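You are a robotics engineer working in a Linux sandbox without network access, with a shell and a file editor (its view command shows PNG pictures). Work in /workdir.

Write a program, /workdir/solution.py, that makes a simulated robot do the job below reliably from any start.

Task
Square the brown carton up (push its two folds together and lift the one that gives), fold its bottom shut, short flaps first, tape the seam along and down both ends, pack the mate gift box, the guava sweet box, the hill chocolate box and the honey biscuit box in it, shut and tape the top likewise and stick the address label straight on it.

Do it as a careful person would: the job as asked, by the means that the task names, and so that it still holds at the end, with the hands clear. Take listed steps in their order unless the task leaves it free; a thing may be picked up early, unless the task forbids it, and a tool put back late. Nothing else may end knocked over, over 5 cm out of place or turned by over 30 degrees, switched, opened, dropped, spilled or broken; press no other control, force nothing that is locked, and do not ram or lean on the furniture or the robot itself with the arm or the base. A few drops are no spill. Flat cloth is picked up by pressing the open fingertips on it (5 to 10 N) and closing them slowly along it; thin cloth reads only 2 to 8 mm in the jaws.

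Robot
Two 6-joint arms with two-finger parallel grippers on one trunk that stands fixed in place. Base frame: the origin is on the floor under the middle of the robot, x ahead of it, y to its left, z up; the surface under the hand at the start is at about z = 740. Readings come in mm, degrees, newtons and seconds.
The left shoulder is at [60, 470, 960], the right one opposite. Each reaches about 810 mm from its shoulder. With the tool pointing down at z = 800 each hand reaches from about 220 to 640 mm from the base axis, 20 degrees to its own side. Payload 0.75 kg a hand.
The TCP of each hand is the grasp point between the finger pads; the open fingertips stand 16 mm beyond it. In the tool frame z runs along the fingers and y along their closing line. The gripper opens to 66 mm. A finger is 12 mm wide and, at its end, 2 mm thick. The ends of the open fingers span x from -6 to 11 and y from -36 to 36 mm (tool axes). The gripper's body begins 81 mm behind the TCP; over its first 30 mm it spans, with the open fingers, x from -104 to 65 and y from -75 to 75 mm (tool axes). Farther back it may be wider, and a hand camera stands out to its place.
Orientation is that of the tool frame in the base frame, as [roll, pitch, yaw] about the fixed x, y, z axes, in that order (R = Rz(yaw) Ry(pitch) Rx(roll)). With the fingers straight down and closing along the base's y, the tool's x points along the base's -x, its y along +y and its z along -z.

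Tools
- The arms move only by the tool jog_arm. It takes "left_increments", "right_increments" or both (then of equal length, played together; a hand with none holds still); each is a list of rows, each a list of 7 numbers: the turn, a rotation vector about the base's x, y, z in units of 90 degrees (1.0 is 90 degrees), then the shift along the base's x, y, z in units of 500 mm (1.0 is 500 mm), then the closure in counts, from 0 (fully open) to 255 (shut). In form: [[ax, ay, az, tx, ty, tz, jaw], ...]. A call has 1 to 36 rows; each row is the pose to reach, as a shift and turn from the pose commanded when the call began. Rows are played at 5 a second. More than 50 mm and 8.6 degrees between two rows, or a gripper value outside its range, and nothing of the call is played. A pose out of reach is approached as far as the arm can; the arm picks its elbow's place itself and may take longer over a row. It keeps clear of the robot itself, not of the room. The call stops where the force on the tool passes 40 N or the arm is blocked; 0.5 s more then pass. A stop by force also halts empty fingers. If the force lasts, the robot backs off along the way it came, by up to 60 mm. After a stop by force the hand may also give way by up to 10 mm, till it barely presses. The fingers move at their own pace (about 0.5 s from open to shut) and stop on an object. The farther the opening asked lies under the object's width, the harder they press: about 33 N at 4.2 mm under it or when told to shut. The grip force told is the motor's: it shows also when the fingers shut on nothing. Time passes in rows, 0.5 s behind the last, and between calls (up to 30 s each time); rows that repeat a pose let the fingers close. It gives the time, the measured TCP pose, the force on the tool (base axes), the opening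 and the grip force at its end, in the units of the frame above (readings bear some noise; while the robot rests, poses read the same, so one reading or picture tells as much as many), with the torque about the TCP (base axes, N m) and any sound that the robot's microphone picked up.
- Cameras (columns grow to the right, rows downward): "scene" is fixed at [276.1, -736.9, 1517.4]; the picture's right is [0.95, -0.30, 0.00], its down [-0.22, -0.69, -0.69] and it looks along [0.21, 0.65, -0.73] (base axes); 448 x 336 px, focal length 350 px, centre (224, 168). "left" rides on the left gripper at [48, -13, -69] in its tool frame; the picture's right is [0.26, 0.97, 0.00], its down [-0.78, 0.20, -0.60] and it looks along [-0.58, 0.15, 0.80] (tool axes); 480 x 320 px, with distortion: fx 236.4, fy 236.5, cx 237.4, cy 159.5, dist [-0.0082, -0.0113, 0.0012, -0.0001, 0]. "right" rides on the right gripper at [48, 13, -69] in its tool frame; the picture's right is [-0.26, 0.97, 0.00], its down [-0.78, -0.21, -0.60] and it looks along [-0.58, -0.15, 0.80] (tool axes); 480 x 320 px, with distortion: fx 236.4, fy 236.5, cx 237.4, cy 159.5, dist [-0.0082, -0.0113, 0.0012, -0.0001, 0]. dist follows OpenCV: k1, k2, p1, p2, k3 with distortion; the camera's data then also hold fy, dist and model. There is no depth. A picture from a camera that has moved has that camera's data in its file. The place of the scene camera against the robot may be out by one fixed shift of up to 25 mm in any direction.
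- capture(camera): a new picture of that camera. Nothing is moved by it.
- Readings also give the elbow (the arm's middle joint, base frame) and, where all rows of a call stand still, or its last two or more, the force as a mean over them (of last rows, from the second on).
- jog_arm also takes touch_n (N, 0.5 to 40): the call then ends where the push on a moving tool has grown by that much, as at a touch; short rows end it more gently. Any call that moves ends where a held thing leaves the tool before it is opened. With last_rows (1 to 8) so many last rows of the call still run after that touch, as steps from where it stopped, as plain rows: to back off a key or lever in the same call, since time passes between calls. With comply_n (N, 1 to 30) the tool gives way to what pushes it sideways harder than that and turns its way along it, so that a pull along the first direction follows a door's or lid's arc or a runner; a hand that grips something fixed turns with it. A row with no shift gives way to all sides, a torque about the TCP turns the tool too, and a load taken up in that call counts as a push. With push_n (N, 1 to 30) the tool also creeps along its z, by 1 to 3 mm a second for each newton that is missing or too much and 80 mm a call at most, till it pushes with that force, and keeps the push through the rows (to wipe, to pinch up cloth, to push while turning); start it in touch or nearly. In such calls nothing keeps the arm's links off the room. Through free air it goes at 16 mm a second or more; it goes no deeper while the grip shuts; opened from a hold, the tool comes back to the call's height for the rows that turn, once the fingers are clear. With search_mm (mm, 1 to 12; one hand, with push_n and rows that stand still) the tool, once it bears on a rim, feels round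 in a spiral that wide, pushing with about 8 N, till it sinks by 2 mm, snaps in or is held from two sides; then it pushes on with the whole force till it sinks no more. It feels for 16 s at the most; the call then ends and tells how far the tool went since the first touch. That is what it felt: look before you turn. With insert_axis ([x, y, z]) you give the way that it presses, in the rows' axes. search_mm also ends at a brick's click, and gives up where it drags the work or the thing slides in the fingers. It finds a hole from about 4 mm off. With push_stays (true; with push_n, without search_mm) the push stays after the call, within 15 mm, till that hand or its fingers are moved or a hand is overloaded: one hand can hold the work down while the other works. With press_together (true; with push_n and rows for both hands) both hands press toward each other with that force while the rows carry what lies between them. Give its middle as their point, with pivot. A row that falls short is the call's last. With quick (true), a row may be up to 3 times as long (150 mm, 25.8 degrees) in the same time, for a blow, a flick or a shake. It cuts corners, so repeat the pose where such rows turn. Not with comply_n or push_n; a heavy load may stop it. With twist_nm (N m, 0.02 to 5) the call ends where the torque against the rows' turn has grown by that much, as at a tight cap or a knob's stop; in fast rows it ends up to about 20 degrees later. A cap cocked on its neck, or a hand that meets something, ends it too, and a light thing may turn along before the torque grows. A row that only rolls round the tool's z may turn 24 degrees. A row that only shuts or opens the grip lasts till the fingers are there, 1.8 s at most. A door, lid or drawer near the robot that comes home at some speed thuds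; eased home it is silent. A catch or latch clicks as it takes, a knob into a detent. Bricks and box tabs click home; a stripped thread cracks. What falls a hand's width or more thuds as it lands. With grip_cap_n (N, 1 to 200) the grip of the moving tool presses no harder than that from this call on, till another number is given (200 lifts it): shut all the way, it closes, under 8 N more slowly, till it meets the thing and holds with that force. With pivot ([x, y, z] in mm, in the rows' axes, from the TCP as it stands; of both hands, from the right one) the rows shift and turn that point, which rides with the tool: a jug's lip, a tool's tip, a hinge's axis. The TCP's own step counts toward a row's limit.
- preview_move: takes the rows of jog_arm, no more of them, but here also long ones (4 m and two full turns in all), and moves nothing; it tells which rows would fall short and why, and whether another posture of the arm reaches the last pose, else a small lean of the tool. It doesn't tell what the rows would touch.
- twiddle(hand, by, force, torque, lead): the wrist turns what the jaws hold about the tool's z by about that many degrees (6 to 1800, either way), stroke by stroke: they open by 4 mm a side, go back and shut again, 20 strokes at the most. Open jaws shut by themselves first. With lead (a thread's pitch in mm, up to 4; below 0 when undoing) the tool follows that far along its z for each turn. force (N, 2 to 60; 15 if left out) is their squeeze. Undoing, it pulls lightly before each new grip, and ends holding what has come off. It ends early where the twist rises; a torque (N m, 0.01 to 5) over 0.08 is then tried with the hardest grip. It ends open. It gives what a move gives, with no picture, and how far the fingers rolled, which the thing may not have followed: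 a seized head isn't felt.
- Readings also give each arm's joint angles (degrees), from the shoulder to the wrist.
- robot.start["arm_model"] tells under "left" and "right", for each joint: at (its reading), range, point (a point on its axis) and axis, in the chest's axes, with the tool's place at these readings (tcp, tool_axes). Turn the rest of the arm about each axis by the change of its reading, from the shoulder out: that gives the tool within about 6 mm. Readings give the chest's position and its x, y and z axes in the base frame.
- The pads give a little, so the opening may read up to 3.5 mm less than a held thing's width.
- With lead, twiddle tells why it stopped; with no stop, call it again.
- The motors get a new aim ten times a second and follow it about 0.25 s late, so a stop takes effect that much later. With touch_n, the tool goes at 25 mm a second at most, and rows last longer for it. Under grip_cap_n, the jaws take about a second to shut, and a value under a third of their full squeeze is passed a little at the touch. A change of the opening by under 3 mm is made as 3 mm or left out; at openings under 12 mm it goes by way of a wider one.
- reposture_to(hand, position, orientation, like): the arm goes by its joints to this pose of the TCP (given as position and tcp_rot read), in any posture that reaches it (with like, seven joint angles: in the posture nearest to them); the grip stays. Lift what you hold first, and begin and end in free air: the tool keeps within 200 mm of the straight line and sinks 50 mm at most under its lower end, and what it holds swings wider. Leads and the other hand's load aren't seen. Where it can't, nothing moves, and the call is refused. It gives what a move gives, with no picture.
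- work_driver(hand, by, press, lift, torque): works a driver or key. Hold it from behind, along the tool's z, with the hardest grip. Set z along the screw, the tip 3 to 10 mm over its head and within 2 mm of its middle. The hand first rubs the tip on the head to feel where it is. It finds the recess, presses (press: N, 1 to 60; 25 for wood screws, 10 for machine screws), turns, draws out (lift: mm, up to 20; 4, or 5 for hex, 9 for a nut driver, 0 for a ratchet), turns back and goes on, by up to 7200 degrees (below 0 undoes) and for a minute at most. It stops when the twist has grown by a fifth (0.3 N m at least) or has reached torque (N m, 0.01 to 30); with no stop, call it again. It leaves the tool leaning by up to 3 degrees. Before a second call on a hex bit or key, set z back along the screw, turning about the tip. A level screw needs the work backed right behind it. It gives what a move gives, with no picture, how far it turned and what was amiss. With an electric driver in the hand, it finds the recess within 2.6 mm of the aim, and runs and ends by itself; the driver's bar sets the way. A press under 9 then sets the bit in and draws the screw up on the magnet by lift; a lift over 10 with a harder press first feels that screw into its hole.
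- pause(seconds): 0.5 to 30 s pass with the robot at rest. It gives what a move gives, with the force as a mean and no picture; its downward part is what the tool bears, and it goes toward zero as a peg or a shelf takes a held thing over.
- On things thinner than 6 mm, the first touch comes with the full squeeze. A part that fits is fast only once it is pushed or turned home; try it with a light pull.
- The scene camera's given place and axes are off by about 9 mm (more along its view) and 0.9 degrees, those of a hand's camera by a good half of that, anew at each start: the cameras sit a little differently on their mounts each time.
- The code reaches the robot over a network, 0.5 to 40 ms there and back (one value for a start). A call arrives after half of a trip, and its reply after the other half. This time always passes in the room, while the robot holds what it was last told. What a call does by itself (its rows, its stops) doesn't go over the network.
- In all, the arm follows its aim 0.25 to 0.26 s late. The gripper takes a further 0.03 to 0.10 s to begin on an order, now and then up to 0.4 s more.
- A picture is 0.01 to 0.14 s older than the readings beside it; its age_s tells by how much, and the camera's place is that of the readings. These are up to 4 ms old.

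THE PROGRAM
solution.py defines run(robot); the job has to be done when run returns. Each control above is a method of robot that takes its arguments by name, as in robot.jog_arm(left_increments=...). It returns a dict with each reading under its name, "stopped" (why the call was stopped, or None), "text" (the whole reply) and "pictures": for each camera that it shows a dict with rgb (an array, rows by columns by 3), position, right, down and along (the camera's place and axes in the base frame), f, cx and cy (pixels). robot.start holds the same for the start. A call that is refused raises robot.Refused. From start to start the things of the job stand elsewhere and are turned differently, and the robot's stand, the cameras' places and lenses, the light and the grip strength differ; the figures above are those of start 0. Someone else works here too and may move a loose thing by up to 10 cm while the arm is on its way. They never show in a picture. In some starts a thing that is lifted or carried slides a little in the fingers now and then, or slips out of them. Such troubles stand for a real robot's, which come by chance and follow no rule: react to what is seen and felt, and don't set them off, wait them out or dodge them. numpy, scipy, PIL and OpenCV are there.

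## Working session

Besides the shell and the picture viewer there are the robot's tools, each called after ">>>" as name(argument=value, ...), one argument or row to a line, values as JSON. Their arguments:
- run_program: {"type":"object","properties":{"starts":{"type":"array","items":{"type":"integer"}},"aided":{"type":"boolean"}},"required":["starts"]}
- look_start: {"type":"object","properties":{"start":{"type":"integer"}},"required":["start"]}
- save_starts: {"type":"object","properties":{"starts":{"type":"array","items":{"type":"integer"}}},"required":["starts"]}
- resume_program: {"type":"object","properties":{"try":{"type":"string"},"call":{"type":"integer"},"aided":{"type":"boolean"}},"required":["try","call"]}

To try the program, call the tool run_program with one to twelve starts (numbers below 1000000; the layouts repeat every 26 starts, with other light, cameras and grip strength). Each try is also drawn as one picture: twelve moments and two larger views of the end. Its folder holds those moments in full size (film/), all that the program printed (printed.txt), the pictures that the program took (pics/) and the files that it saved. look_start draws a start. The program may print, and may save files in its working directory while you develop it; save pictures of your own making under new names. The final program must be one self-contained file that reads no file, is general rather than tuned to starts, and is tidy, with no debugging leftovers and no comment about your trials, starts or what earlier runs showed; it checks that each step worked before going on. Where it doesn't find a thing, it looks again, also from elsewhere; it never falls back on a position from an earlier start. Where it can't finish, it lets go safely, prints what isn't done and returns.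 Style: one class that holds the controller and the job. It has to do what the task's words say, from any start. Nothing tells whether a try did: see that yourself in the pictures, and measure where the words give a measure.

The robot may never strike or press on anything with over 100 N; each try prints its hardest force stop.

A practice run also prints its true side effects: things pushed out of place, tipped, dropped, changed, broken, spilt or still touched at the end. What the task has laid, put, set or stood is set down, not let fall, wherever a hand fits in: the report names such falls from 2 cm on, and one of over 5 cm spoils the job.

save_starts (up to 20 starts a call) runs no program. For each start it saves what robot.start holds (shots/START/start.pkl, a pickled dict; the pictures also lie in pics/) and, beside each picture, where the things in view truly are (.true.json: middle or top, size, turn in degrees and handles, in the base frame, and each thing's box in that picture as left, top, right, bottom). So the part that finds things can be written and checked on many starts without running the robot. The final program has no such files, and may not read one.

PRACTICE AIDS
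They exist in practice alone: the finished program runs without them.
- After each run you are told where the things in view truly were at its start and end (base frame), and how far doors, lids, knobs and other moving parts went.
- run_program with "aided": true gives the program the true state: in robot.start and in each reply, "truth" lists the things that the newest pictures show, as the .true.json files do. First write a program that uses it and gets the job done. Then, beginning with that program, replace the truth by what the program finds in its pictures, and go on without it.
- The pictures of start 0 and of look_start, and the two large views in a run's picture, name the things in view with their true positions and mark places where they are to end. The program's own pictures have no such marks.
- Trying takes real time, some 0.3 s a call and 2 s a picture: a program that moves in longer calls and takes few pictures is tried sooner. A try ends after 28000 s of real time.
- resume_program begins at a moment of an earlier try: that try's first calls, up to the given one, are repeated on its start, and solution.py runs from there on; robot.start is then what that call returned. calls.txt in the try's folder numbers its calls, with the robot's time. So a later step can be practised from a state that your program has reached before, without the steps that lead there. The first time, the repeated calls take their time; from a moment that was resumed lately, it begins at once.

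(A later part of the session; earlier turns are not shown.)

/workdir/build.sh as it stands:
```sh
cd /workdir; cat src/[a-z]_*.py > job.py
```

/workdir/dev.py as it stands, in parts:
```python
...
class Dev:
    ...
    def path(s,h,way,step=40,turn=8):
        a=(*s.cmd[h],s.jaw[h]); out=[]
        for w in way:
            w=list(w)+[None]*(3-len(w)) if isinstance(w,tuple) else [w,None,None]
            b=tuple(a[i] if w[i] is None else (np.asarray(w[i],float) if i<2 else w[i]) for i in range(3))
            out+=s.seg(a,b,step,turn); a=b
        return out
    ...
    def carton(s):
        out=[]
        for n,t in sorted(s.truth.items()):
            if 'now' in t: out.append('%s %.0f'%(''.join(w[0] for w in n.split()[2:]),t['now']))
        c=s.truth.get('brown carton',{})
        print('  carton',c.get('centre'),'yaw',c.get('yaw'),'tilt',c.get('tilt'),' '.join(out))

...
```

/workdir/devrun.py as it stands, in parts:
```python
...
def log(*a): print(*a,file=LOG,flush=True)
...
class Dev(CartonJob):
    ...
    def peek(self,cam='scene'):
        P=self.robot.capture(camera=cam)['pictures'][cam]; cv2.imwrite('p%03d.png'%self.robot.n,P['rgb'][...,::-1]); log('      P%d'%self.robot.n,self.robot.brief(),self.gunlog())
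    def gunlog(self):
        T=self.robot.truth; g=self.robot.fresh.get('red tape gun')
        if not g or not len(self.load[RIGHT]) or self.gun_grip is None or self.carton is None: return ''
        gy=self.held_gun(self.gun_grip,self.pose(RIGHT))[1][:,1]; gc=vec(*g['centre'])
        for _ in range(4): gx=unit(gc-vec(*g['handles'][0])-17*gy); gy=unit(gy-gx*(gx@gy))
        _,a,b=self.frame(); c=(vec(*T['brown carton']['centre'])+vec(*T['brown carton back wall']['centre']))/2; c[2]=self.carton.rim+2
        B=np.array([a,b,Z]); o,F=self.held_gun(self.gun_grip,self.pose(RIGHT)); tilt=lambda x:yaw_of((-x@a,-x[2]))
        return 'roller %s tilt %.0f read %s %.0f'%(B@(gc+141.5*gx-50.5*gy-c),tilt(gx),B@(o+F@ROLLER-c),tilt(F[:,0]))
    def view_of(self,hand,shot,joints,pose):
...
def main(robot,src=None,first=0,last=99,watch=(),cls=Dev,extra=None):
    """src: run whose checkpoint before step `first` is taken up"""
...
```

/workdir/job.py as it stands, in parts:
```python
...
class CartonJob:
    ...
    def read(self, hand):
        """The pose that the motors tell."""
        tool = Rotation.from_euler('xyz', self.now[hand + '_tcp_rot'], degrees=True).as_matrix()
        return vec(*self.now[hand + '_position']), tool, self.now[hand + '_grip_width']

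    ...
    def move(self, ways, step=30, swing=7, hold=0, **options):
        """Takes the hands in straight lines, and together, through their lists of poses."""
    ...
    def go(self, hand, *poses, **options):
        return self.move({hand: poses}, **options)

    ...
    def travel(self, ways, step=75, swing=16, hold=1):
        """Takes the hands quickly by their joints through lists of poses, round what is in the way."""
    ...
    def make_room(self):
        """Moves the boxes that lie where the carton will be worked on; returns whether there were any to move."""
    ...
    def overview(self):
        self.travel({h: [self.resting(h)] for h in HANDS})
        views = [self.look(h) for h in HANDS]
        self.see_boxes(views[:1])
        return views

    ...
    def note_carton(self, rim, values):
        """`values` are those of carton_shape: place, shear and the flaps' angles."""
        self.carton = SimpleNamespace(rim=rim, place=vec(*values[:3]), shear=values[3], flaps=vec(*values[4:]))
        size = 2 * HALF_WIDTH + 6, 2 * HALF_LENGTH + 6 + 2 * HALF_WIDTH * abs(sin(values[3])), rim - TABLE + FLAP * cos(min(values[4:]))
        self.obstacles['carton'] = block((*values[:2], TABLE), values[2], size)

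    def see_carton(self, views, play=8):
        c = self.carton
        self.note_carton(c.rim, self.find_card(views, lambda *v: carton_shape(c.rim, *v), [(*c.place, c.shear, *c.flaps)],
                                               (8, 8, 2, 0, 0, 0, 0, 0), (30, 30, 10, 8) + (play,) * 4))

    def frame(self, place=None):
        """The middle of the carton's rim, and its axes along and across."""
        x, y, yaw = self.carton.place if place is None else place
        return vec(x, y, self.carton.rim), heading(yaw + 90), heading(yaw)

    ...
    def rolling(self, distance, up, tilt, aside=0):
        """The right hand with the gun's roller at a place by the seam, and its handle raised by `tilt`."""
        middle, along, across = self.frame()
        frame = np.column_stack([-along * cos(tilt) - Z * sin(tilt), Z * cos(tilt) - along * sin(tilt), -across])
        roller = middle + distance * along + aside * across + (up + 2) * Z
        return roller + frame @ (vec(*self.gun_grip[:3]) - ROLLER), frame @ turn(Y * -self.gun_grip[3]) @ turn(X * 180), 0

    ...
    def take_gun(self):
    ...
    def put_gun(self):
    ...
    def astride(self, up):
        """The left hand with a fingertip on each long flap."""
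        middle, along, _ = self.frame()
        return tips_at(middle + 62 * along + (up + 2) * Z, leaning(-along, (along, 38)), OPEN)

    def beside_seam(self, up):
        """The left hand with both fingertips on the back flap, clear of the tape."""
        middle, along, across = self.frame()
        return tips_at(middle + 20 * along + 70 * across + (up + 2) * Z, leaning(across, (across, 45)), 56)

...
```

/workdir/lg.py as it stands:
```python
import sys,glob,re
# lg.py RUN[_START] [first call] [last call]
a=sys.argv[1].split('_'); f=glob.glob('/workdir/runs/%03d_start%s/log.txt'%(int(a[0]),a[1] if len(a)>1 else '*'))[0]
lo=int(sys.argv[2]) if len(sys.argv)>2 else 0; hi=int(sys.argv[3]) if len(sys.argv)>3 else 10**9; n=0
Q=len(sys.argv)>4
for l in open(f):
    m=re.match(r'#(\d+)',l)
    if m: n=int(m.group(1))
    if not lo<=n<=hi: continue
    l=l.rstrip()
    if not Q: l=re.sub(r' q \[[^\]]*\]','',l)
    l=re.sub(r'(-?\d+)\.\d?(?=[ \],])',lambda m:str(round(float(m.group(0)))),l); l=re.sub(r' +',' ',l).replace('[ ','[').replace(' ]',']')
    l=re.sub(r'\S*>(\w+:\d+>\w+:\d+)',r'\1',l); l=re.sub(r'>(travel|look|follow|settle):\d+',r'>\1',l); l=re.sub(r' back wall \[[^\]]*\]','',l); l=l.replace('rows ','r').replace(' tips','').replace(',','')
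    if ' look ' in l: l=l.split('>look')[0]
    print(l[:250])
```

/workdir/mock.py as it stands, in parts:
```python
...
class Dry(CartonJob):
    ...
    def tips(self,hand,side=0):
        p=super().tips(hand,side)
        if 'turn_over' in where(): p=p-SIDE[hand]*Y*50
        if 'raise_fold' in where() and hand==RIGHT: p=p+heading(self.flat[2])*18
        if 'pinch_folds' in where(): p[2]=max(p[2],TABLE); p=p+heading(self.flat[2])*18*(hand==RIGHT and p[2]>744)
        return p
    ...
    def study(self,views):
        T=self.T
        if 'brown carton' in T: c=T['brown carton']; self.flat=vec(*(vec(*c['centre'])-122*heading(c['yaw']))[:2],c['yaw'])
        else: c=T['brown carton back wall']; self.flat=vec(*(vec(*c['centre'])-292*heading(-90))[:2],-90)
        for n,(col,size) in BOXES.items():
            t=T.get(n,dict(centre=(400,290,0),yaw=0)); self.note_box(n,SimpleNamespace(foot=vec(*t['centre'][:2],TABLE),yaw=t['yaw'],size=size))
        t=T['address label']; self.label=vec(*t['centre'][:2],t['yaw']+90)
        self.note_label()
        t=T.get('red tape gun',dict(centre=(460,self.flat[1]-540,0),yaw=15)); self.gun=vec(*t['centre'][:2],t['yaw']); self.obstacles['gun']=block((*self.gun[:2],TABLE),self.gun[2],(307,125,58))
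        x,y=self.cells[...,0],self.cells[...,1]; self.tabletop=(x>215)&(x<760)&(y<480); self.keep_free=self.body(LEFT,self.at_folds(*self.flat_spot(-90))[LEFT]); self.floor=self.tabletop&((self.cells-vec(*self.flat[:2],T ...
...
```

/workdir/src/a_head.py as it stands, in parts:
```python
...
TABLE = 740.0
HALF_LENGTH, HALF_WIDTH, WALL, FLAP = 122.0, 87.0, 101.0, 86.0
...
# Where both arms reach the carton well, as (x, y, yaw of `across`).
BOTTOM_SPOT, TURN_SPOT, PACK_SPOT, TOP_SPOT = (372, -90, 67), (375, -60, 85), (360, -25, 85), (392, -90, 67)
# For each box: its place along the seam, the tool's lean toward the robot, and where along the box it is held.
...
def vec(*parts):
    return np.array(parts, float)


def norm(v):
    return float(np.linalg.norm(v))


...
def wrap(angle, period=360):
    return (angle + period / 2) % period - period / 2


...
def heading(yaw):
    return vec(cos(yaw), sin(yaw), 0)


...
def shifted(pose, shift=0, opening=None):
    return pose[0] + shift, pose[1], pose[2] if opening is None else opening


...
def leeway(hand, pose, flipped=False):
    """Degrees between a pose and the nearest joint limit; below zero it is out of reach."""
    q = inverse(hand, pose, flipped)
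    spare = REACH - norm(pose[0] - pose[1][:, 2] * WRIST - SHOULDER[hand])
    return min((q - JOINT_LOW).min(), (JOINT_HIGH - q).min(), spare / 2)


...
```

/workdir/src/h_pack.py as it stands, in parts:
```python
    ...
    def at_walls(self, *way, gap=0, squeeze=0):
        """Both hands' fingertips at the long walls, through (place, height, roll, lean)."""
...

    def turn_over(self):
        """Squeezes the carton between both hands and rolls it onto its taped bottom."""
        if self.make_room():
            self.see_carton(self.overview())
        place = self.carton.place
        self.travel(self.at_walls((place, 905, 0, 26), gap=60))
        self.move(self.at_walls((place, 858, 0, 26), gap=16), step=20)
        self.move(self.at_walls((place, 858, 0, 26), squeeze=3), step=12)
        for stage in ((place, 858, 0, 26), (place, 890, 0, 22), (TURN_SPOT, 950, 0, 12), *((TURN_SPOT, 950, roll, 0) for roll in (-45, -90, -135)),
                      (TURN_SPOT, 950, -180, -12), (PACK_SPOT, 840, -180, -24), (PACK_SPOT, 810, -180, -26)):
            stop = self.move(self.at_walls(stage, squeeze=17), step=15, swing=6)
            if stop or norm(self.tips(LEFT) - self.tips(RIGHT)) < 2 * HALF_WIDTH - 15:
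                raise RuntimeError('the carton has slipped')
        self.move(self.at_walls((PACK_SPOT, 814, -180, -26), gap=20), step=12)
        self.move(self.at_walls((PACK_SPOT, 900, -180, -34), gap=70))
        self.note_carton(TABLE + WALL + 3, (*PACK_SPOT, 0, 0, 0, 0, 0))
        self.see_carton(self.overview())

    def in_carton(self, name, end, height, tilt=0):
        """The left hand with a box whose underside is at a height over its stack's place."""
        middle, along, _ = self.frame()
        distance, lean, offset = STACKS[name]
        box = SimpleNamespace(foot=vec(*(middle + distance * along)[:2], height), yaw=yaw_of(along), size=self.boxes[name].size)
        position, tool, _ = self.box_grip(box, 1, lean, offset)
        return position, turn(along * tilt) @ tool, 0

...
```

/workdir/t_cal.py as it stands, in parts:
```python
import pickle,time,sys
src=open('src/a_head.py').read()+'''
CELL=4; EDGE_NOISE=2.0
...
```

View /workdir/view/a.png

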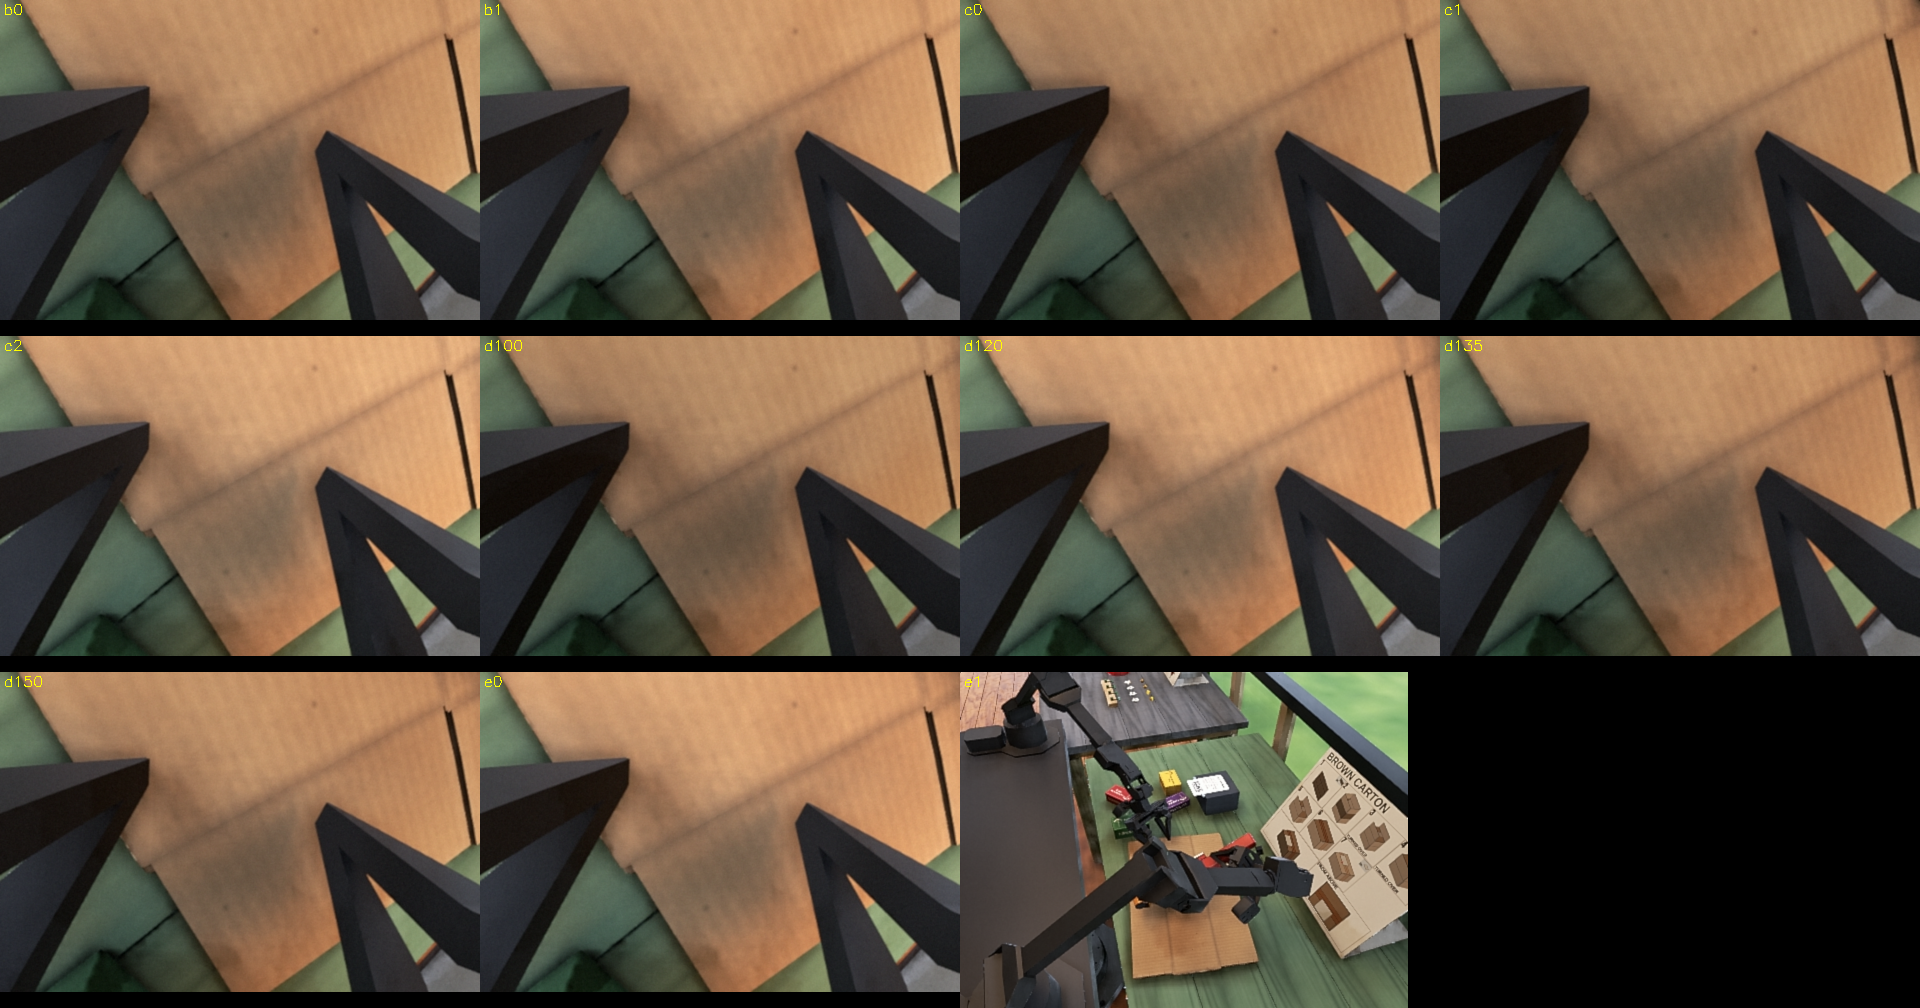

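```bash
cd /workdir; python3 - <<'E'
p='src/h_pack.py'; s=open(p).read()
a=s.index('    def turn_over'); b=s.index('    def in_carton')
s=s[:a]+'''    def carry(self, *way):
        """Squeezes the carton between both hands, takes it along a way and lets go.

        The fingertips only hold while they stand square to the walls."""
        self.move(self.at_walls(way[0], gap=16), step=25)
        self.move(self.at_walls(way[0], squeeze=3), step=12)
        for stage in way:
            stop = self.move(self.at_walls(stage, squeeze=17), step=15, swing=7)
            if stop or norm(self.tips(LEFT) - self.tips(RIGHT)) < 2 * HALF_WIDTH - 15:
                raise RuntimeError('the carton has slipped')
        self.move(self.at_walls(way[-1], gap=16), step=12)

    def turn_over(self):
        """Rolls the carton onto its end and on onto its taped bottom."""
        if self.make_room():
            self.see_carton(self.overview())

        def spot(place, ahead):
            return place + vec(*heading(place[2] - 90)[:2], 0) * ahead

        start, end = spot(self.carton.place, 20), vec(*TURN_SPOT)
        self.travel(self.at_walls((start, 935, 0, 10), gap=55))
        self.carry((start, 905, 0, 4), (start, 935, 0, 2), (spot(end, 45), 972, -30, 0), (spot(end, 15), 968, -60, 0),
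                   (end, 930, -90, 0), (end, 882, -90, 0))
        start, end = spot(end, 61), spot(vec(*PACK_SPOT), -20)
        self.carry((start, 884, -90, 0), (start, 915, -100, 0), (start, 925, -135, 0), (end, 890, -180, -4),
                   (end, 846, -180, -8), (end, 826, -180, -20))
        self.move(self.at_walls((end, 900, -180, -30), gap=70))
        self.note_carton(TABLE + WALL + 3, (*PACK_SPOT, 0, 0, 0, 0, 0))
        self.see_carton(self.overview())

'''+s[b:]
open(p,'w').write(s)
p='src/a_head.py'; s=open(p).read()
s=s.replace("(372, -90, 67), (375, -60, 85), (360, -25, 85)","(372, -90, 67), (312, -85, 85), (360, -25, 85)")
open(p,'w').write(s)
s=open('devrun.py').read()
s=s.replace("return 'roller %s tilt %.0f read %s %.0f'%(B@(gc+141.5*gx-50.5*gy-c),tilt(gx),","return 'roller %s tilt %.0f skew %s read %s %.0f'%(B@(gc+141.5*gx-50.5*gy-c),tilt(gx),57.3*(B@np.cross(gx,gy))[::2],")
s=s.replace("_,a,b=self.frame(); c=","b=heading(self.carton.place[2]+wrap(T['brown carton']['yaw']+90-self.carton.place[2],180)); a=np.cross(Z,b); c=")
open('devrun.py','w').write(s)
s=open('lg.py').read()
s=s.replace("    if ' look ' in l","    if len(sys.argv)<=4 or sys.argv[4]!='f': l=re.sub(r' ([bflr]tf (-?0|1|2)|[blr]w (88|92)|[lr]bf 90)\\b','',l); l=re.sub(r'\\w+:\\d+><genexpr>:\\d+>','',l)\n    if ' look ' in l")
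open('lg.py','w').write(s)
E
sh build.sh; python3 mock.py 0 2>&1 | tail -20
cat > solution.py <<'E'
import sys; sys.path.insert(0,'/workdir')
from devrun import *
class T(Dev):
    def true_place(self):
        T=self.robot.truth; c=(vec(*T['brown carton']['centre'])+vec(*T['brown carton back wall']['centre']))/2
        self.note_carton(self.carton.rim,(*c[:2],T['brown carton']['yaw']-90,0,*self.carton.flaps)); log('place',self.carton.place)
    def tape(self):
        R=self.roll
        self.take_gun()
        self.travel({RIGHT: [self.rolling(-175, 30, 86, -60)]}, step=50, swing=10)
        R((-160,-10,86),(-158,-55,86),step=30); R((-100,-55,86,-15),hold=1); R((-130,-45,86)); self.peek(); self.true_place()
        self.travel({LEFT: [self.astride(75)]})
        self.go(LEFT, self.astride(40), self.astride(-12), step=15)
        for t,d in (86,-108),(97,-120),(107,-120):
            log('TEST far',t,d,leeway(RIGHT,self.rolling(-155,-48,t)))
            R((-155,-48,t),step=25); R((d,-48,t),hold=2); R((d,-28,t),step=7); R((d,-8,t),step=10); R((-150,-8,t),(-185,10,t-8),step=20)
        t=107
        R((-155,-48,t),step=25); R((-120,-48,t),hold=2); R((-120,-20,t),step=7); R((-120,6,t-4)); R((-114,18,92)); R((-98,17,78)); R((-70,8,62))
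        self.go(LEFT, self.astride(15), shifted(self.astride(40), 40 * self.frame()[2]), self.beside_seam(35), swing=8)
        self.go(LEFT, self.beside_seam(-12), step=12)
        R((-30, 7, 54), (40, 6, 48), step=14); R((108, 6, 38), step=14)
        for a in (120,6,34),(130,6,34),(130,2,33),(118,-2,32),(108,-6,32),(108,-24,32),(108,-42,32),(108,-42,42),(121,-42,50),(136,-42,54): R(a,step=7)
        R((165,-30,58),step=15); R((175,20,50),step=15); self.peek()
        for t in 36,27:
            log('TEST near',t)
            R((160,-8,t,0),step=20); R((112,-8,t),hold=2); R((112,-28,t),step=7); R((112,-48,t),step=10); R((150,-48,t),step=15); R((180,-10,t+10),step=20)
        R((175,70,58),(175,70,58,-100),step=25)
        self.go(LEFT,self.beside_seam(50))
        self.put_gun()
        self.note_carton(self.carton.rim, (*self.carton.place, 0, 90, 90, 90, 90))
        self.see_carton(self.overview())
def run(robot): main(robot,src=84,first=8,last=9,cls=T,watch=('carry:\\d+$',))
E
```

```text
start 0
    [(270, 315, 75, True), (326, 167, 131, True), (375, 255, 120, True), (497, 194, -89, True)]
    flat [381. -15. -90.] 2
   trap_short_flaps:1198 hands 0 left part [ -4.  78. -74.] right part [ -22.   78. -105.] left at [285. -66. 941.]
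   trap_short_flaps:1203 hands 0 left part [16. 14. -8.] right part [-28.  63. -40.] left at [306. -44. 904.]
   tape:1307>lay_tape:1290 hands 0 left part [  22.   78. -105.] right part [-6.  2. 16.] left at [370. -20. 904.]
   t 429 calls 232 pics 44 findthi 8+1; makeroo 20+0; placepla 0+0; squareup 35+2; standup 19+0; foldfla 14+0; trapfla 13+0; foldfla 12+0; tapebot 70+1; turnove 29+1; packbox 66+1; foldfla 13+0; trapfla 13+0; foldfla 12+0; tapetop 70+1; stickon 36+0
```

>>> resume_program(
  try="084_start0",
  call=123,
  aided=true,
)

```text
start 0: the program ran to its end; ended at 308 s after 116 calls; force stops 0; side effects: none; picture: runs/087_start0/film.png
truly, at the start (base frame, mm): brown carton middle [420.0, -165.0, 742.0], turned -90.0 degrees; mate gift box middle [330.0, 25.0, 760.0], turned 0.0 degrees; brown carton inside top [375.0, -165.0, 828.0], turned -90.0 degrees; guava sweet box middle [326.0, 167.0, 757.0], turned 131.0 degrees; hill chocolate box middle [481.0, 93.0, 753.0], turned -162.0 degrees; honey biscuit box middle [497.0, 194.0, 760.0], turned -89.0 degrees; address label middle [590.0, 80.0, 815.0], turned -90.0 degrees; brown carton left bottom flap middle [330.0, -130.0, 749.0], turned to 0.0 degrees (shut 90.0, open 0.0); brown carton front bottom flap middle [326.0, -165.0, 742.0], turned to 0.0 degrees (shut 90.0, open 0.0); brown carton left wall middle [420.0, -130.0, 749.0], turned to 2.0 degrees (shut 90.0, open 0.0); label feeder middle [616.0, 80.0, 777.0], turned -90.0 degrees; brown carton back bottom flap middle [326.0, -335.0, 752.0], turned to 0.0 degrees (shut 90.0, open 0.0); brown carton left top flap middle [510.0, -130.0, 749.0], turned to 0.0 degrees (shut 90.0, open 0.0); brown carton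 front top flap middle [514.0, -165.0, 742.0], turned to 0.0 degrees (shut 90.0, open 0.0); brown carton back wall middle [420.0, -335.0, 752.0], turned to 178.0 degrees (shut 90.0, open 0.0); brown carton right bottom flap middle [330.0, -370.0, 745.0], turned to -0.0 degrees (shut 90.0, open 0.0)
truly, at the end (base frame, mm): brown carton middle [367.0, 60.0, 792.0], turned -5.0 degrees; mate gift box middle [621.0, 207.0, 760.0], turned -180.0 degrees; honey biscuit box middle [497.0, 194.0, 760.0], turned -89.0 degrees; address label middle [590.0, 80.0, 815.0], turned -90.0 degrees; brown carton front top flap middle [367.0, 60.0, 886.0], turned to 0.8 degrees (shut 90.0, open 0.0); brown carton back top flap middle [358.0, -113.0, 886.0], turned to 0.0 degrees (shut 90.0, open 0.0); brown carton left top flap middle [241.0, -16.0, 882.0], turned to -0.0 degrees (shut 90.0, open 0.0); brown carton right top flap middle [484.0, -37.0, 882.0], turned to 0.1 degrees (shut 90.0, open 0.0); brown carton back wall middle [358.0, -113.0, 792.0], turned to 92.2 degrees (shut 90.0, open 0.0); brown carton left wall middle [241.0, -16.0, 792.0], turned to 87.8 degrees (shut 90.0, open 0.0); brown carton right wall middle [484.0, -38.0, 792.0], turned to 87.8 degrees (shut 90.0, open 0.0); brown carton left bottom flap middle [284.0, -18.0, 746.0], turned to 89.9 degrees (shut 90.0, open 0.0)
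truly, parts that move: brown carton left bottom flap turns from 90 (shut) to 0 (open) degrees: 0 at the start, 0 to 90 on the way, 89.9 at the end; brown carton front bottom flap turns from 90 (shut) to 0 (open) degrees: 0 at the start, 0 to 90.3 on the way, 90.2 at the end; brown carton left wall turns from 90 (shut) to 0 (open) degrees: 2 at the start, 2 to 87.8 on the way, 87.8 at the end; brown carton back bottom flap turns from 90 (shut) to 0 (open) degrees: 0 at the start, 0 to 90.3 on the way, 90.2 at the end; brown carton left top flap turns from 90 (shut) to 0 (open) degrees: 0 at the start, 0 to 0 on the way, -0 at the end; brown carton front top flap turns from 90 (shut) to 0 (open) degrees: 0 at the start, 0 to 1.7 on the way, 0.8 at the end; brown carton back wall turns from 90 (shut) to 0 (open) degrees: 178 at the start, 92.2 to 178 on the way, 92.2 at the end; brown carton right bottom flap turns from 90 (shut) to 0 (open) degrees: -0 at the start, -0 to 90 on the way, 89.9 at the end
== step 8 tape the bottom: call 123, sim 159, wall 0
== step 9 turn it over: call 198, sim 278, wall 414
== end: call 239, sim 308, wall 547 {'jog_arm': 525, 'capture': 20}
```

```bash
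cd /workdir; python3 lg.py 087 131 400 | grep -v "fit see_boxes" | sed -e 's/ T front \[[^]]*\] [-0-9]* [0-9]* bbf [0-9]* fbf [0-9]* roller/   roller/' | awk '/^#/{printf "\n%s",$0;next}{printf " %s",$0}' | sed -e 's/ w 2[12][.0-9]*//; s/ read \[.*//; s/roll:[0-9]* //' | cut -c1-230
```

```text
#131 t176 travel:479 r26 | r [528 -215 1135] lag [-1 1 10] F [-9 -3 -10]  T front [409 -12 876] 155 90 bbf 45 fbf 46 lbf 89 rbf 89 roller [-174 -60 18] tilt 87 skew [0 0]
#132 t177 r5 | r [535 -153 1050] lag [1 1 11] F [9 4 -1]  T front [409 -12 876] 155 90 bbf 45 fbf 46 lbf 89 rbf 89 roller [-155 -1 -68] tilt 87 skew [0 0]
#133 t179 r8 | r [478 -143 1047] lag [-1 2 13] F [9 4 -3]  T front [375 1 876] 155 90 bbf 45 fbf 46 lbf 89 rbf 89 roller [-135 -14 -70] tilt 87 skew [0 0]
#134 t180 r4 | r [509 -142 1061] lag [2 2 10] F [-8 -4 -7]  T front [375 1 876] 155 90 bbf 45 fbf 46 lbf 89 rbf 89 roller [-163 0 -57] tilt 87 skew [0 0]
#136 t184 travel:479 r13 | l [279 -50 1002] lag [0 0 2] F [-2 8 -1] w 65.7  T front [375 1 876] 155 90 bbf 45 fbf 46 lbf 89 rbf 89 roller [-164 1 -57] tilt 87 skew [0 0]
#137 t186 r7 | l [278 -56 933] lag [2 6 -16] F [-2 0 13] w 64.9    roller [-163 2 -57] tilt 87 skew [0 0]
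#138 t186 r1 | r [500 -140 1054] lag [-1 1 13] F [8 5 -1]    roller [-154 -2 -63] tilt 87 skew [0 0]
#139 t188 r7 | r [471 -133 1056] lag [-13 13 11] F [12 3 -2]    roller [-136 -7 -62] tilt 83 skew [1 0]
#140 t189 r3 | r [470 -134 1073] lag [-12 14 15] F [6 -2 -8] ['heard: rip']    roller [-136 -10 -46] tilt 83 skew [1 1]
#141 t190 r3 | r [470 -133 1096] lag [-12 13 12] F [-1 -6 -8]    roller [-135 -8 -22] tilt 83 skew [1 0]
#142 t192 r5 | r [503 -141 1112] lag [-1 0 15] F [1 0 -7]    roller [-185 -1 -7] tilt 78 skew [0 1]
#143 t193 r5 | r [533 -156 1048] lag [-1 2 12] F [-10 -4 -7] ['heard: snap']    roller [-160 -1 -63] tilt 96 skew [0 0]
#144 t195 r6 | r [508 -149 1048] lag [-8 9 13] F [13 3 -2]    roller [-136 -3 -65] tilt 96 skew [1 0]
#145 t196 r3 | r [508 -149 1068] lag [-8 9 13] F [-1 -3 -7]    roller [-134 -6 -43] tilt 96 skew [1 1]
#146 t198 r3 | r [507 -149 1090] lag [-7 9 10] F [-6 -6 -9]    roller [-135 -5 -22] tilt 95 skew [1 0]
#147 t199 r5 | r [536 -157 1116] lag [0 0 8] F [-3 -1 -8]    roller [-188 1 -1] tilt 88 skew [0 0]
#148 t200 r5 | r [559 -171 1038] lag [0 3 10] F [-11 -3 -8]    roller [-159 -4 -62] tilt 106 skew [0 1]
#149 t202 r6 | r [536 -162 1036] lag [-8 10 12] F [15 3 -2]    roller [-135 -2 -64] tilt 106 skew [1 0]
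#150 t204 r3 | r [535 -162 1054] lag [-7 10 14] F [-6 -4 -8]    roller [-135 -4 -47] tilt 106 skew [1 0]
#151 t205 r3 | r [535 -163 1078] lag [-7 10 10] F [-8 -5 -9]    roller [-135 -5 -23] tilt 106 skew [1 0]
#152 t206 r5 | r [566 -171 1105] lag [-1 1 11] F [-2 -1 -5]    roller [-188 -1 -4] tilt 99 skew [0 1]
#153 t207 r3 | r [560 -170 1034] lag [-1 2 14] F [10 4 -2]    roller [-159 -1 -66] tilt 106 skew [0 0]
#154 t209 r6 | r [535 -162 1036] lag [-8 10 12] F [14 3 -2]    roller [-136 -5 -66] tilt 105 skew [1 0]
#155 t210 r5 | r [534 -162 1066] lag [-7 10 10] F [-8 -6 -7]    roller [-135 -5 -35] tilt 106 skew [1 0]
#156 t212 r4 | r [526 -157 1093] lag [-9 9 15] F [4 -2 -8]    roller [-134 -3 -13] tilt 102 skew [1 0]
#157 t213 r5 | r [490 -138 1121] lag [-10 8 10] F [13 3 2] ['heard: rip']    roller [-130 -2 5] tilt 91 skew [1 0]
#158 t215 r7 | r [427 -105 1131] lag [-3 1 3] F [6 5 4]    roller [-106 2 12] tilt 76 skew [0 0]
#159 t218 r9 | r [354 -71 1120] lag [-2 0 -3] F [4 5 6] ['heard: rip rip']    roller [-77 5 11] tilt 60 skew [-1 -1]
#160 t222 r18 | l [349 -2 961] lag [-2 -2 3] F [0 0 2] w 55.6    roller [-78 5 11] tilt 60 skew [-1 -1]
#161 t223 r4 | l [349 -10 936] lag [-2 5 -18] F [2 -2 16] w 55.6    roller [-79 6 11] tilt 60 skew [-1 -1]
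#162 t226 r12 | r [218 -7 1097] lag [-3 0 -2] F [2 -6 0] ['heard: rip rip']    roller [30 6 12] tilt 45 skew [-1 0]
#163 t228 r7 | r [131 34 1077] lag [-1 0 -2] F [3 -7 0] ['heard: rip rip']    roller [101 5 12] tilt 35 skew [-1 0]
#164 t229 r4 | r [114 42 1068] lag [-4 0 -1] F [3 -7 1]    roller [110 6 12] tilt 31 skew [-1 0]
#165 t230 r2 | r [96 46 1063] lag [4 0 4] F [0 -5 -4]    roller [132 0 2] tilt 33 skew [-1 0]
#166 t231 r1 | r [95 47 1050] lag [4 0 9] F [-1 0 -1]    roller [137 -1 -13] tilt 34 skew [-1 1]
#167 t232 r2 | r [96 45 1041] lag [11 -1 12] F [-7 12 -4]    roller [136 0 -25] tilt 35 skew [-1 0]
#168 t233 r2 | r [98 42 1037] lag [18 -2 12] F [-8 11 -4] ['heard: rip']    roller [136 -1 -30] tilt 36 skew [-2 0]
#169 t234 r3 | r [99 41 1022] lag [17 -1 9] F [-4 2 0] ['heard: rip']    roller [136 -2 -48] tilt 37 skew [-2 0]
#170 t235 r3 | r [99 41 1004] lag [17 -2 9] F [-4 1 -1]    roller [137 0 -66] tilt 37 skew [-2 0]
#171 t236 r5 | r [123 32 1023] lag [15 -3 12] F [-7 11 -5] ['heard: snap']    roller [137 1 -67] tilt 47 skew [-2 0]
#172 t238 r3 | r [139 27 1040] lag [7 -1 10] F [-4 8 -4]    roller [141 0 -62] tilt 54 skew [-1 0]
#173 t238 r2 | r [141 27 1043] lag [2 0 13] F [-1 1 -8]    roller [148 0 -62] tilt 57 skew [-1 0]
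#174 t239 r2 | r [126 34 1062] lag [2 0 11] F [1 -5 -8]    roller [178 0 -49] tilt 62 skew [0 0]
#175 t241 r4 | r [94 48 1102] lag [4 0 10] F [3 -10 -8]    roller [190 -1 1] tilt 54 skew [0 0]
#177 t242 r4 | r [75 56 1046] lag [2 1 10] F [2 -2 -2]    roller [172 0 -30] tilt 40 skew [-1 0]
#178 t244 r7 | r [109 39 1044] lag [12 -2 12] F [-6 11 -4]    roller [137 1 -34] tilt 41 skew [-2 0]
#179 t245 r3 | r [109 38 1027] lag [12 -1 9] F [-4 4 -1]    roller [136 1 -51] tilt 41 skew [-2 0]
#180 t246 r3 | r [110 38 1007] lag [11 -1 10] F [-4 2 0] ['heard: rip']    roller [137 -1 -72] tilt 42 skew [-1 0]
#181 t247 r3 | r [84 52 1007] lag [2 1 10] F [3 -9 -5]    roller [162 0 -69] tilt 40 skew [-1 0]
#182 t249 r4 | r [81 56 1062] lag [2 -1 13] F [-1 2 -8]    roller [191 0 -31] tilt 49 skew [0 0]
#183 t250 r5 | r [57 65 1025] lag [2 1 10] F [4 -9 -5]    roller [171 1 -32] tilt 31 skew [-1 0]
#184 t252 r7 | r [90 47 1023] lag [14 -1 12] F [-8 12 -4] ['heard: rip']    roller [135 3 -34] tilt 32 skew [-2 0]
#185 t253 r3 | r [90 46 1005] lag [13 0 9] F [-4 1 -1] ['heard: rip']    roller [137 4 -54] tilt 33 skew [-3 -1]
#186 t254 r2 | r [90 46 986] lag [13 0 8] F [-5 3 0]    roller [136 2 -73] tilt 33 skew [-2 0]
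#187 t255 r3 | r [67 60 986] lag [2 1 9] F [3 -9 -4]    roller [160 1 -71] tilt 31 skew [-1 0]
#188 t257 r4 | r [60 65 1045] lag [2 -1 12] F [0 2 -8]    roller [192 3 -33] tilt 41 skew [-1 0]
#189 t259 r11 | r [73 -51 1164] lag [4 -2 10] F [-2 9 -1] ['heard: snap']    roller [191 -99 53] tilt 62 skew [-1 0]
#190 t260 r3 | l [348 -2 974] lag [-1 -2 4] F [1 -1 -3] w 55.6    roller [189 -100 54] tilt 62 skew [0 0]
#191 t268 put_gun:1258>travel r34 | r [400 -627 918] lag [4 -2 8] F [-1 2 -1]    roller [-460 -398 -57] tilt 21 skew [-15 54]
#192 t269 put_gun:1259 r4 | r [400 -628 826] lag [3 -2 4] F [1 0 -1]    roller [-462 -398 -145] tilt 21 skew [-14 55]
#193 t271 put_gun:1260 r8 | r [402 -630 755] lag [2 0 1] F [-4 3 7]    roller [-467 -392 -160] tilt -0 skew [0 57]
#194 t272 put_gun:1261 r1 | r [403 -631 755] lag [0 1 1] F [-3 3 3] w 55.6    roller [-468 -391 -160] tilt -0 skew [0 57]
#195 t274 put_gun:1263 r5 | r [402 -630 864] lag [1 1 2] F [1 0 -4] w 55.6  T front [375 0 876] 155 90 bbf 90 fbf 90
#196 t278 overview:928>travel r15 | l [328 190 1114] lag [-2 -2 4] F [5 -4 1] w 66 | r [328 -334 1110] lag [-1 0 2] F [1 -1 -4] w 65.7  T front [375 0 876] 155 90 bbf 90 fbf 90
#197 look left overview:929
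#198 look right overview:929  fit see_carton:1132>find_card:942 [320 -76 69 0 90 90 90 90] -> [337 -74 63 0 90 90 88 90] sd [1 1 1 1 8 8 3 3] agree 0.79 == step 9 turn it over: call 198 sim 278 wall 414
#199 t281 turn_over:1346>travel r12 | l [419 48 932] lag [2 0 3] F [-6 2 2] w 66 | r [288 -213 931] lag [2 0 3] F [1 0 2] w 65.7  T front [375 0 876] 155 90 bbf 90 fbf 90
#200 t282 turn_over:1347>carry:1329 r3 | l [401 12 900] lag [2 0 4] F [-7 5 3] w 66 | r [306 -178 903] lag [1 0 2] F [-2 -2 3] w 65.7  P201 front [375 0 876] 155 90 bbf 90 fbf 90
#202 t283 turn_over:1347>carry:1330 r3 | l [395 -1 902] lag [-8 -7 4] F [-4 7 3] w 66 | r [314 -164 903] lag [1 2 3] F [-5 -7 3] w 65.7  P203 front [381 2 876] 154 90 bbf 90 fbf 90
#204 t285 turn_over:1347>carry:1332 r4 | l [397 -2 903] lag [-51 -34 4] F [2 20 2] w 66 | r [315 -164 904] lag [0 9 8] F [-10 -18 -4] w 65.7  P205 front [383 2 877] 153 90 bbf 90 fbf 90
#206 t286 turn_over:1347>carry:1332 r2 | l [397 -1 931] lag [-51 -35 5] F [15 9 -6] w 66 | r [315 -163 933] lag [-1 8 9] F [-4 -10 -8] w 65.7  P207 front [383 3 905] 153 90 bbf 90 fbf 90
#208 t287 turn_over:1347>carry:1332 r6 | l [367 3 968] lag [-34 -24 7] F [7 10 -5] w 66 | r [350 -178 969] lag [-15 15 4] F [-5 -14 1] w 65.7  P209 front [368 -1 938] 175 90 bbf 90 fbf 90
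#210 t289 turn_over:1347>carry:1332 r5 | l [336 4 966] lag [-29 -19 5] F [8 10 -4] w 66 | r [321 -176 967] lag [-14 13 3] F [4 -14 -5] w 65.7  P211 front [352 -1 940] 175 90 bbf 90 fbf 90
#212 t290 turn_over:1347>carry:1332 r5 | l [321 5 929] lag [-27 -18 6] F [3 15 2] w 66 | r [306 -175 930] lag [-12 12 2] F [1 -16 2] w 65.7  P213 front [349 -1 913] -91 90 bbf 90 fbf 90
#214 t292 turn_over:1347>carry:1332 r4 | l [320 6 885] lag [-26 -19 4] F [-3 24 6] w 66 | r [305 -174 885] lag [-11 12 0] F [-4 -19 10] w 64.6  P215 front [348 0 869] -91 90 bbf 90 fbf 90
#216 t293 turn_over:1347>carry:1335 r4 | l [320 22 878] lag [1 -1 4] F [4 -3 -5] w 66 | r [302 -190 879] lag [0 0 3] F [1 1 3] w 65.7  P217 front [337 -1 863] -93 88 bbf 90 fbf 90
#218 t294 turn_over:1350>carry:1329 r3 | l [381 18 881] lag [1 -2 3] F [-4 3 3] w 66 | r [363 -197 881] lag [0 1 3] F [-3 0 4] w 65.7  P219 front [337 -1 863] -93 88 bbf 90 fbf 90
#220 t295 turn_over:1350>carry:1330 r2 | l [380 0 883] lag [-5 -5 2] F [-4 7 3] w 66 | r [363 -182 881] lag [-1 5 3] F [-5 -7 5] w 65.4  P221 front [341 -2 865] -97 88 bbf 90 fbf 90
#222 t296 turn_over:1350>carry:1332 r3 | l [383 0 886] lag [-35 -25 4] F [3 17 -3] w 66 | r [364 -180 881] lag [-13 18 5] F [-3 -18 -1] w 65.7  P223 front [344 -1 868] -94 89 bbf 90 fbf 90
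#224 t298 turn_over:1350>carry:1332 r3 | l [382 0 916] lag [-34 -25 4] F [8 10 -4] w 66 | r [363 -180 910] lag [-12 18 6] F [4 -14 -6] w 65.7  P225 front [346 -1 891] -9 89 bbf 90 fbf 90
#226 t299 turn_over:1350>carry:1332 r5 | l [379 0 926] lag [-31 -25 4] F [6 14 -3] w 66 | r [364 -180 918] lag [-14 18 9] F [4 -15 -8] w 65.7  P227 front [364 -2 884] -6 90 bbf 90 fbf 90
#228 t301 turn_over:1350>carry:1332 r7 | l [343 64 887] lag [-19 -17 8] F [5 12 -5] w 66 | r [336 -117 887] lag [-17 19 8] F [-3 -19 2] w 65.5  P229 front [364 57 845] -6 89 bbf 90 fbf 90
#230 t302 turn_over:1350>carry:1332 r3 | l [342 65 844] lag [-17 -19 8] F [-4 20 4] w 66 | r [337 -116 845] lag [-17 18 8] F [-4 -19 3] w 65.5  P231 front [364 58 802] -6 89 bbf 90 fbf 90
#232 t304 turn_over:1350>carry:1332 r2 | l [348 67 828] lag [-22 -21 7] F [0 16 -4] w 66 | r [334 -114 826] lag [-12 17 9] F [-3 -15 -6] w 65.7  P233 front [367 61 792] -5 90 bbf 90 fbf 90
#234 t305 turn_over:1350>carry:1335 r4 | l [348 86 823] lag [1 -2 3] F [2 -2 -5] w 66 | r [330 -131 825] lag [1 0 1] F [3 1 -2] w 65.7  P235 front [367 60 792] -5 90 bbf 90 fbf 90
#236 t306 turn_over:1352 r4 | l [354 142 896] lag [0 -2 4] F [4 -3 -4] w 66 | r [326 -186 896] lag [0 0 4] F [4 2 -5] w 65.7  T front [367 60 792] -5 90 bbf 90 fbf 90
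#237 t308 overview:928>travel r6 | l [327 191 1114] lag [0 -2 3] F [1 0 -4] w 66 | r [328 -335 1110] lag [-1 0 2] F [2 0 -4] w 65.7  T front [367 60 792] -5 90 fbf 90
#238 look left overview:929
#239 look right overview:929  fit see_carton:1132>find_card:942 [344 -25 89 0 0 0 0 0] -> [361 -23 84 3 -10 0 0 1] sd [1 1 0 1 2 1 2 1] agree 0.57  fit see_carton:1132>find_card:942 [360 -25 85 0 0 0 0 0] -> [362 -23 84 3 -10 0 0 
```

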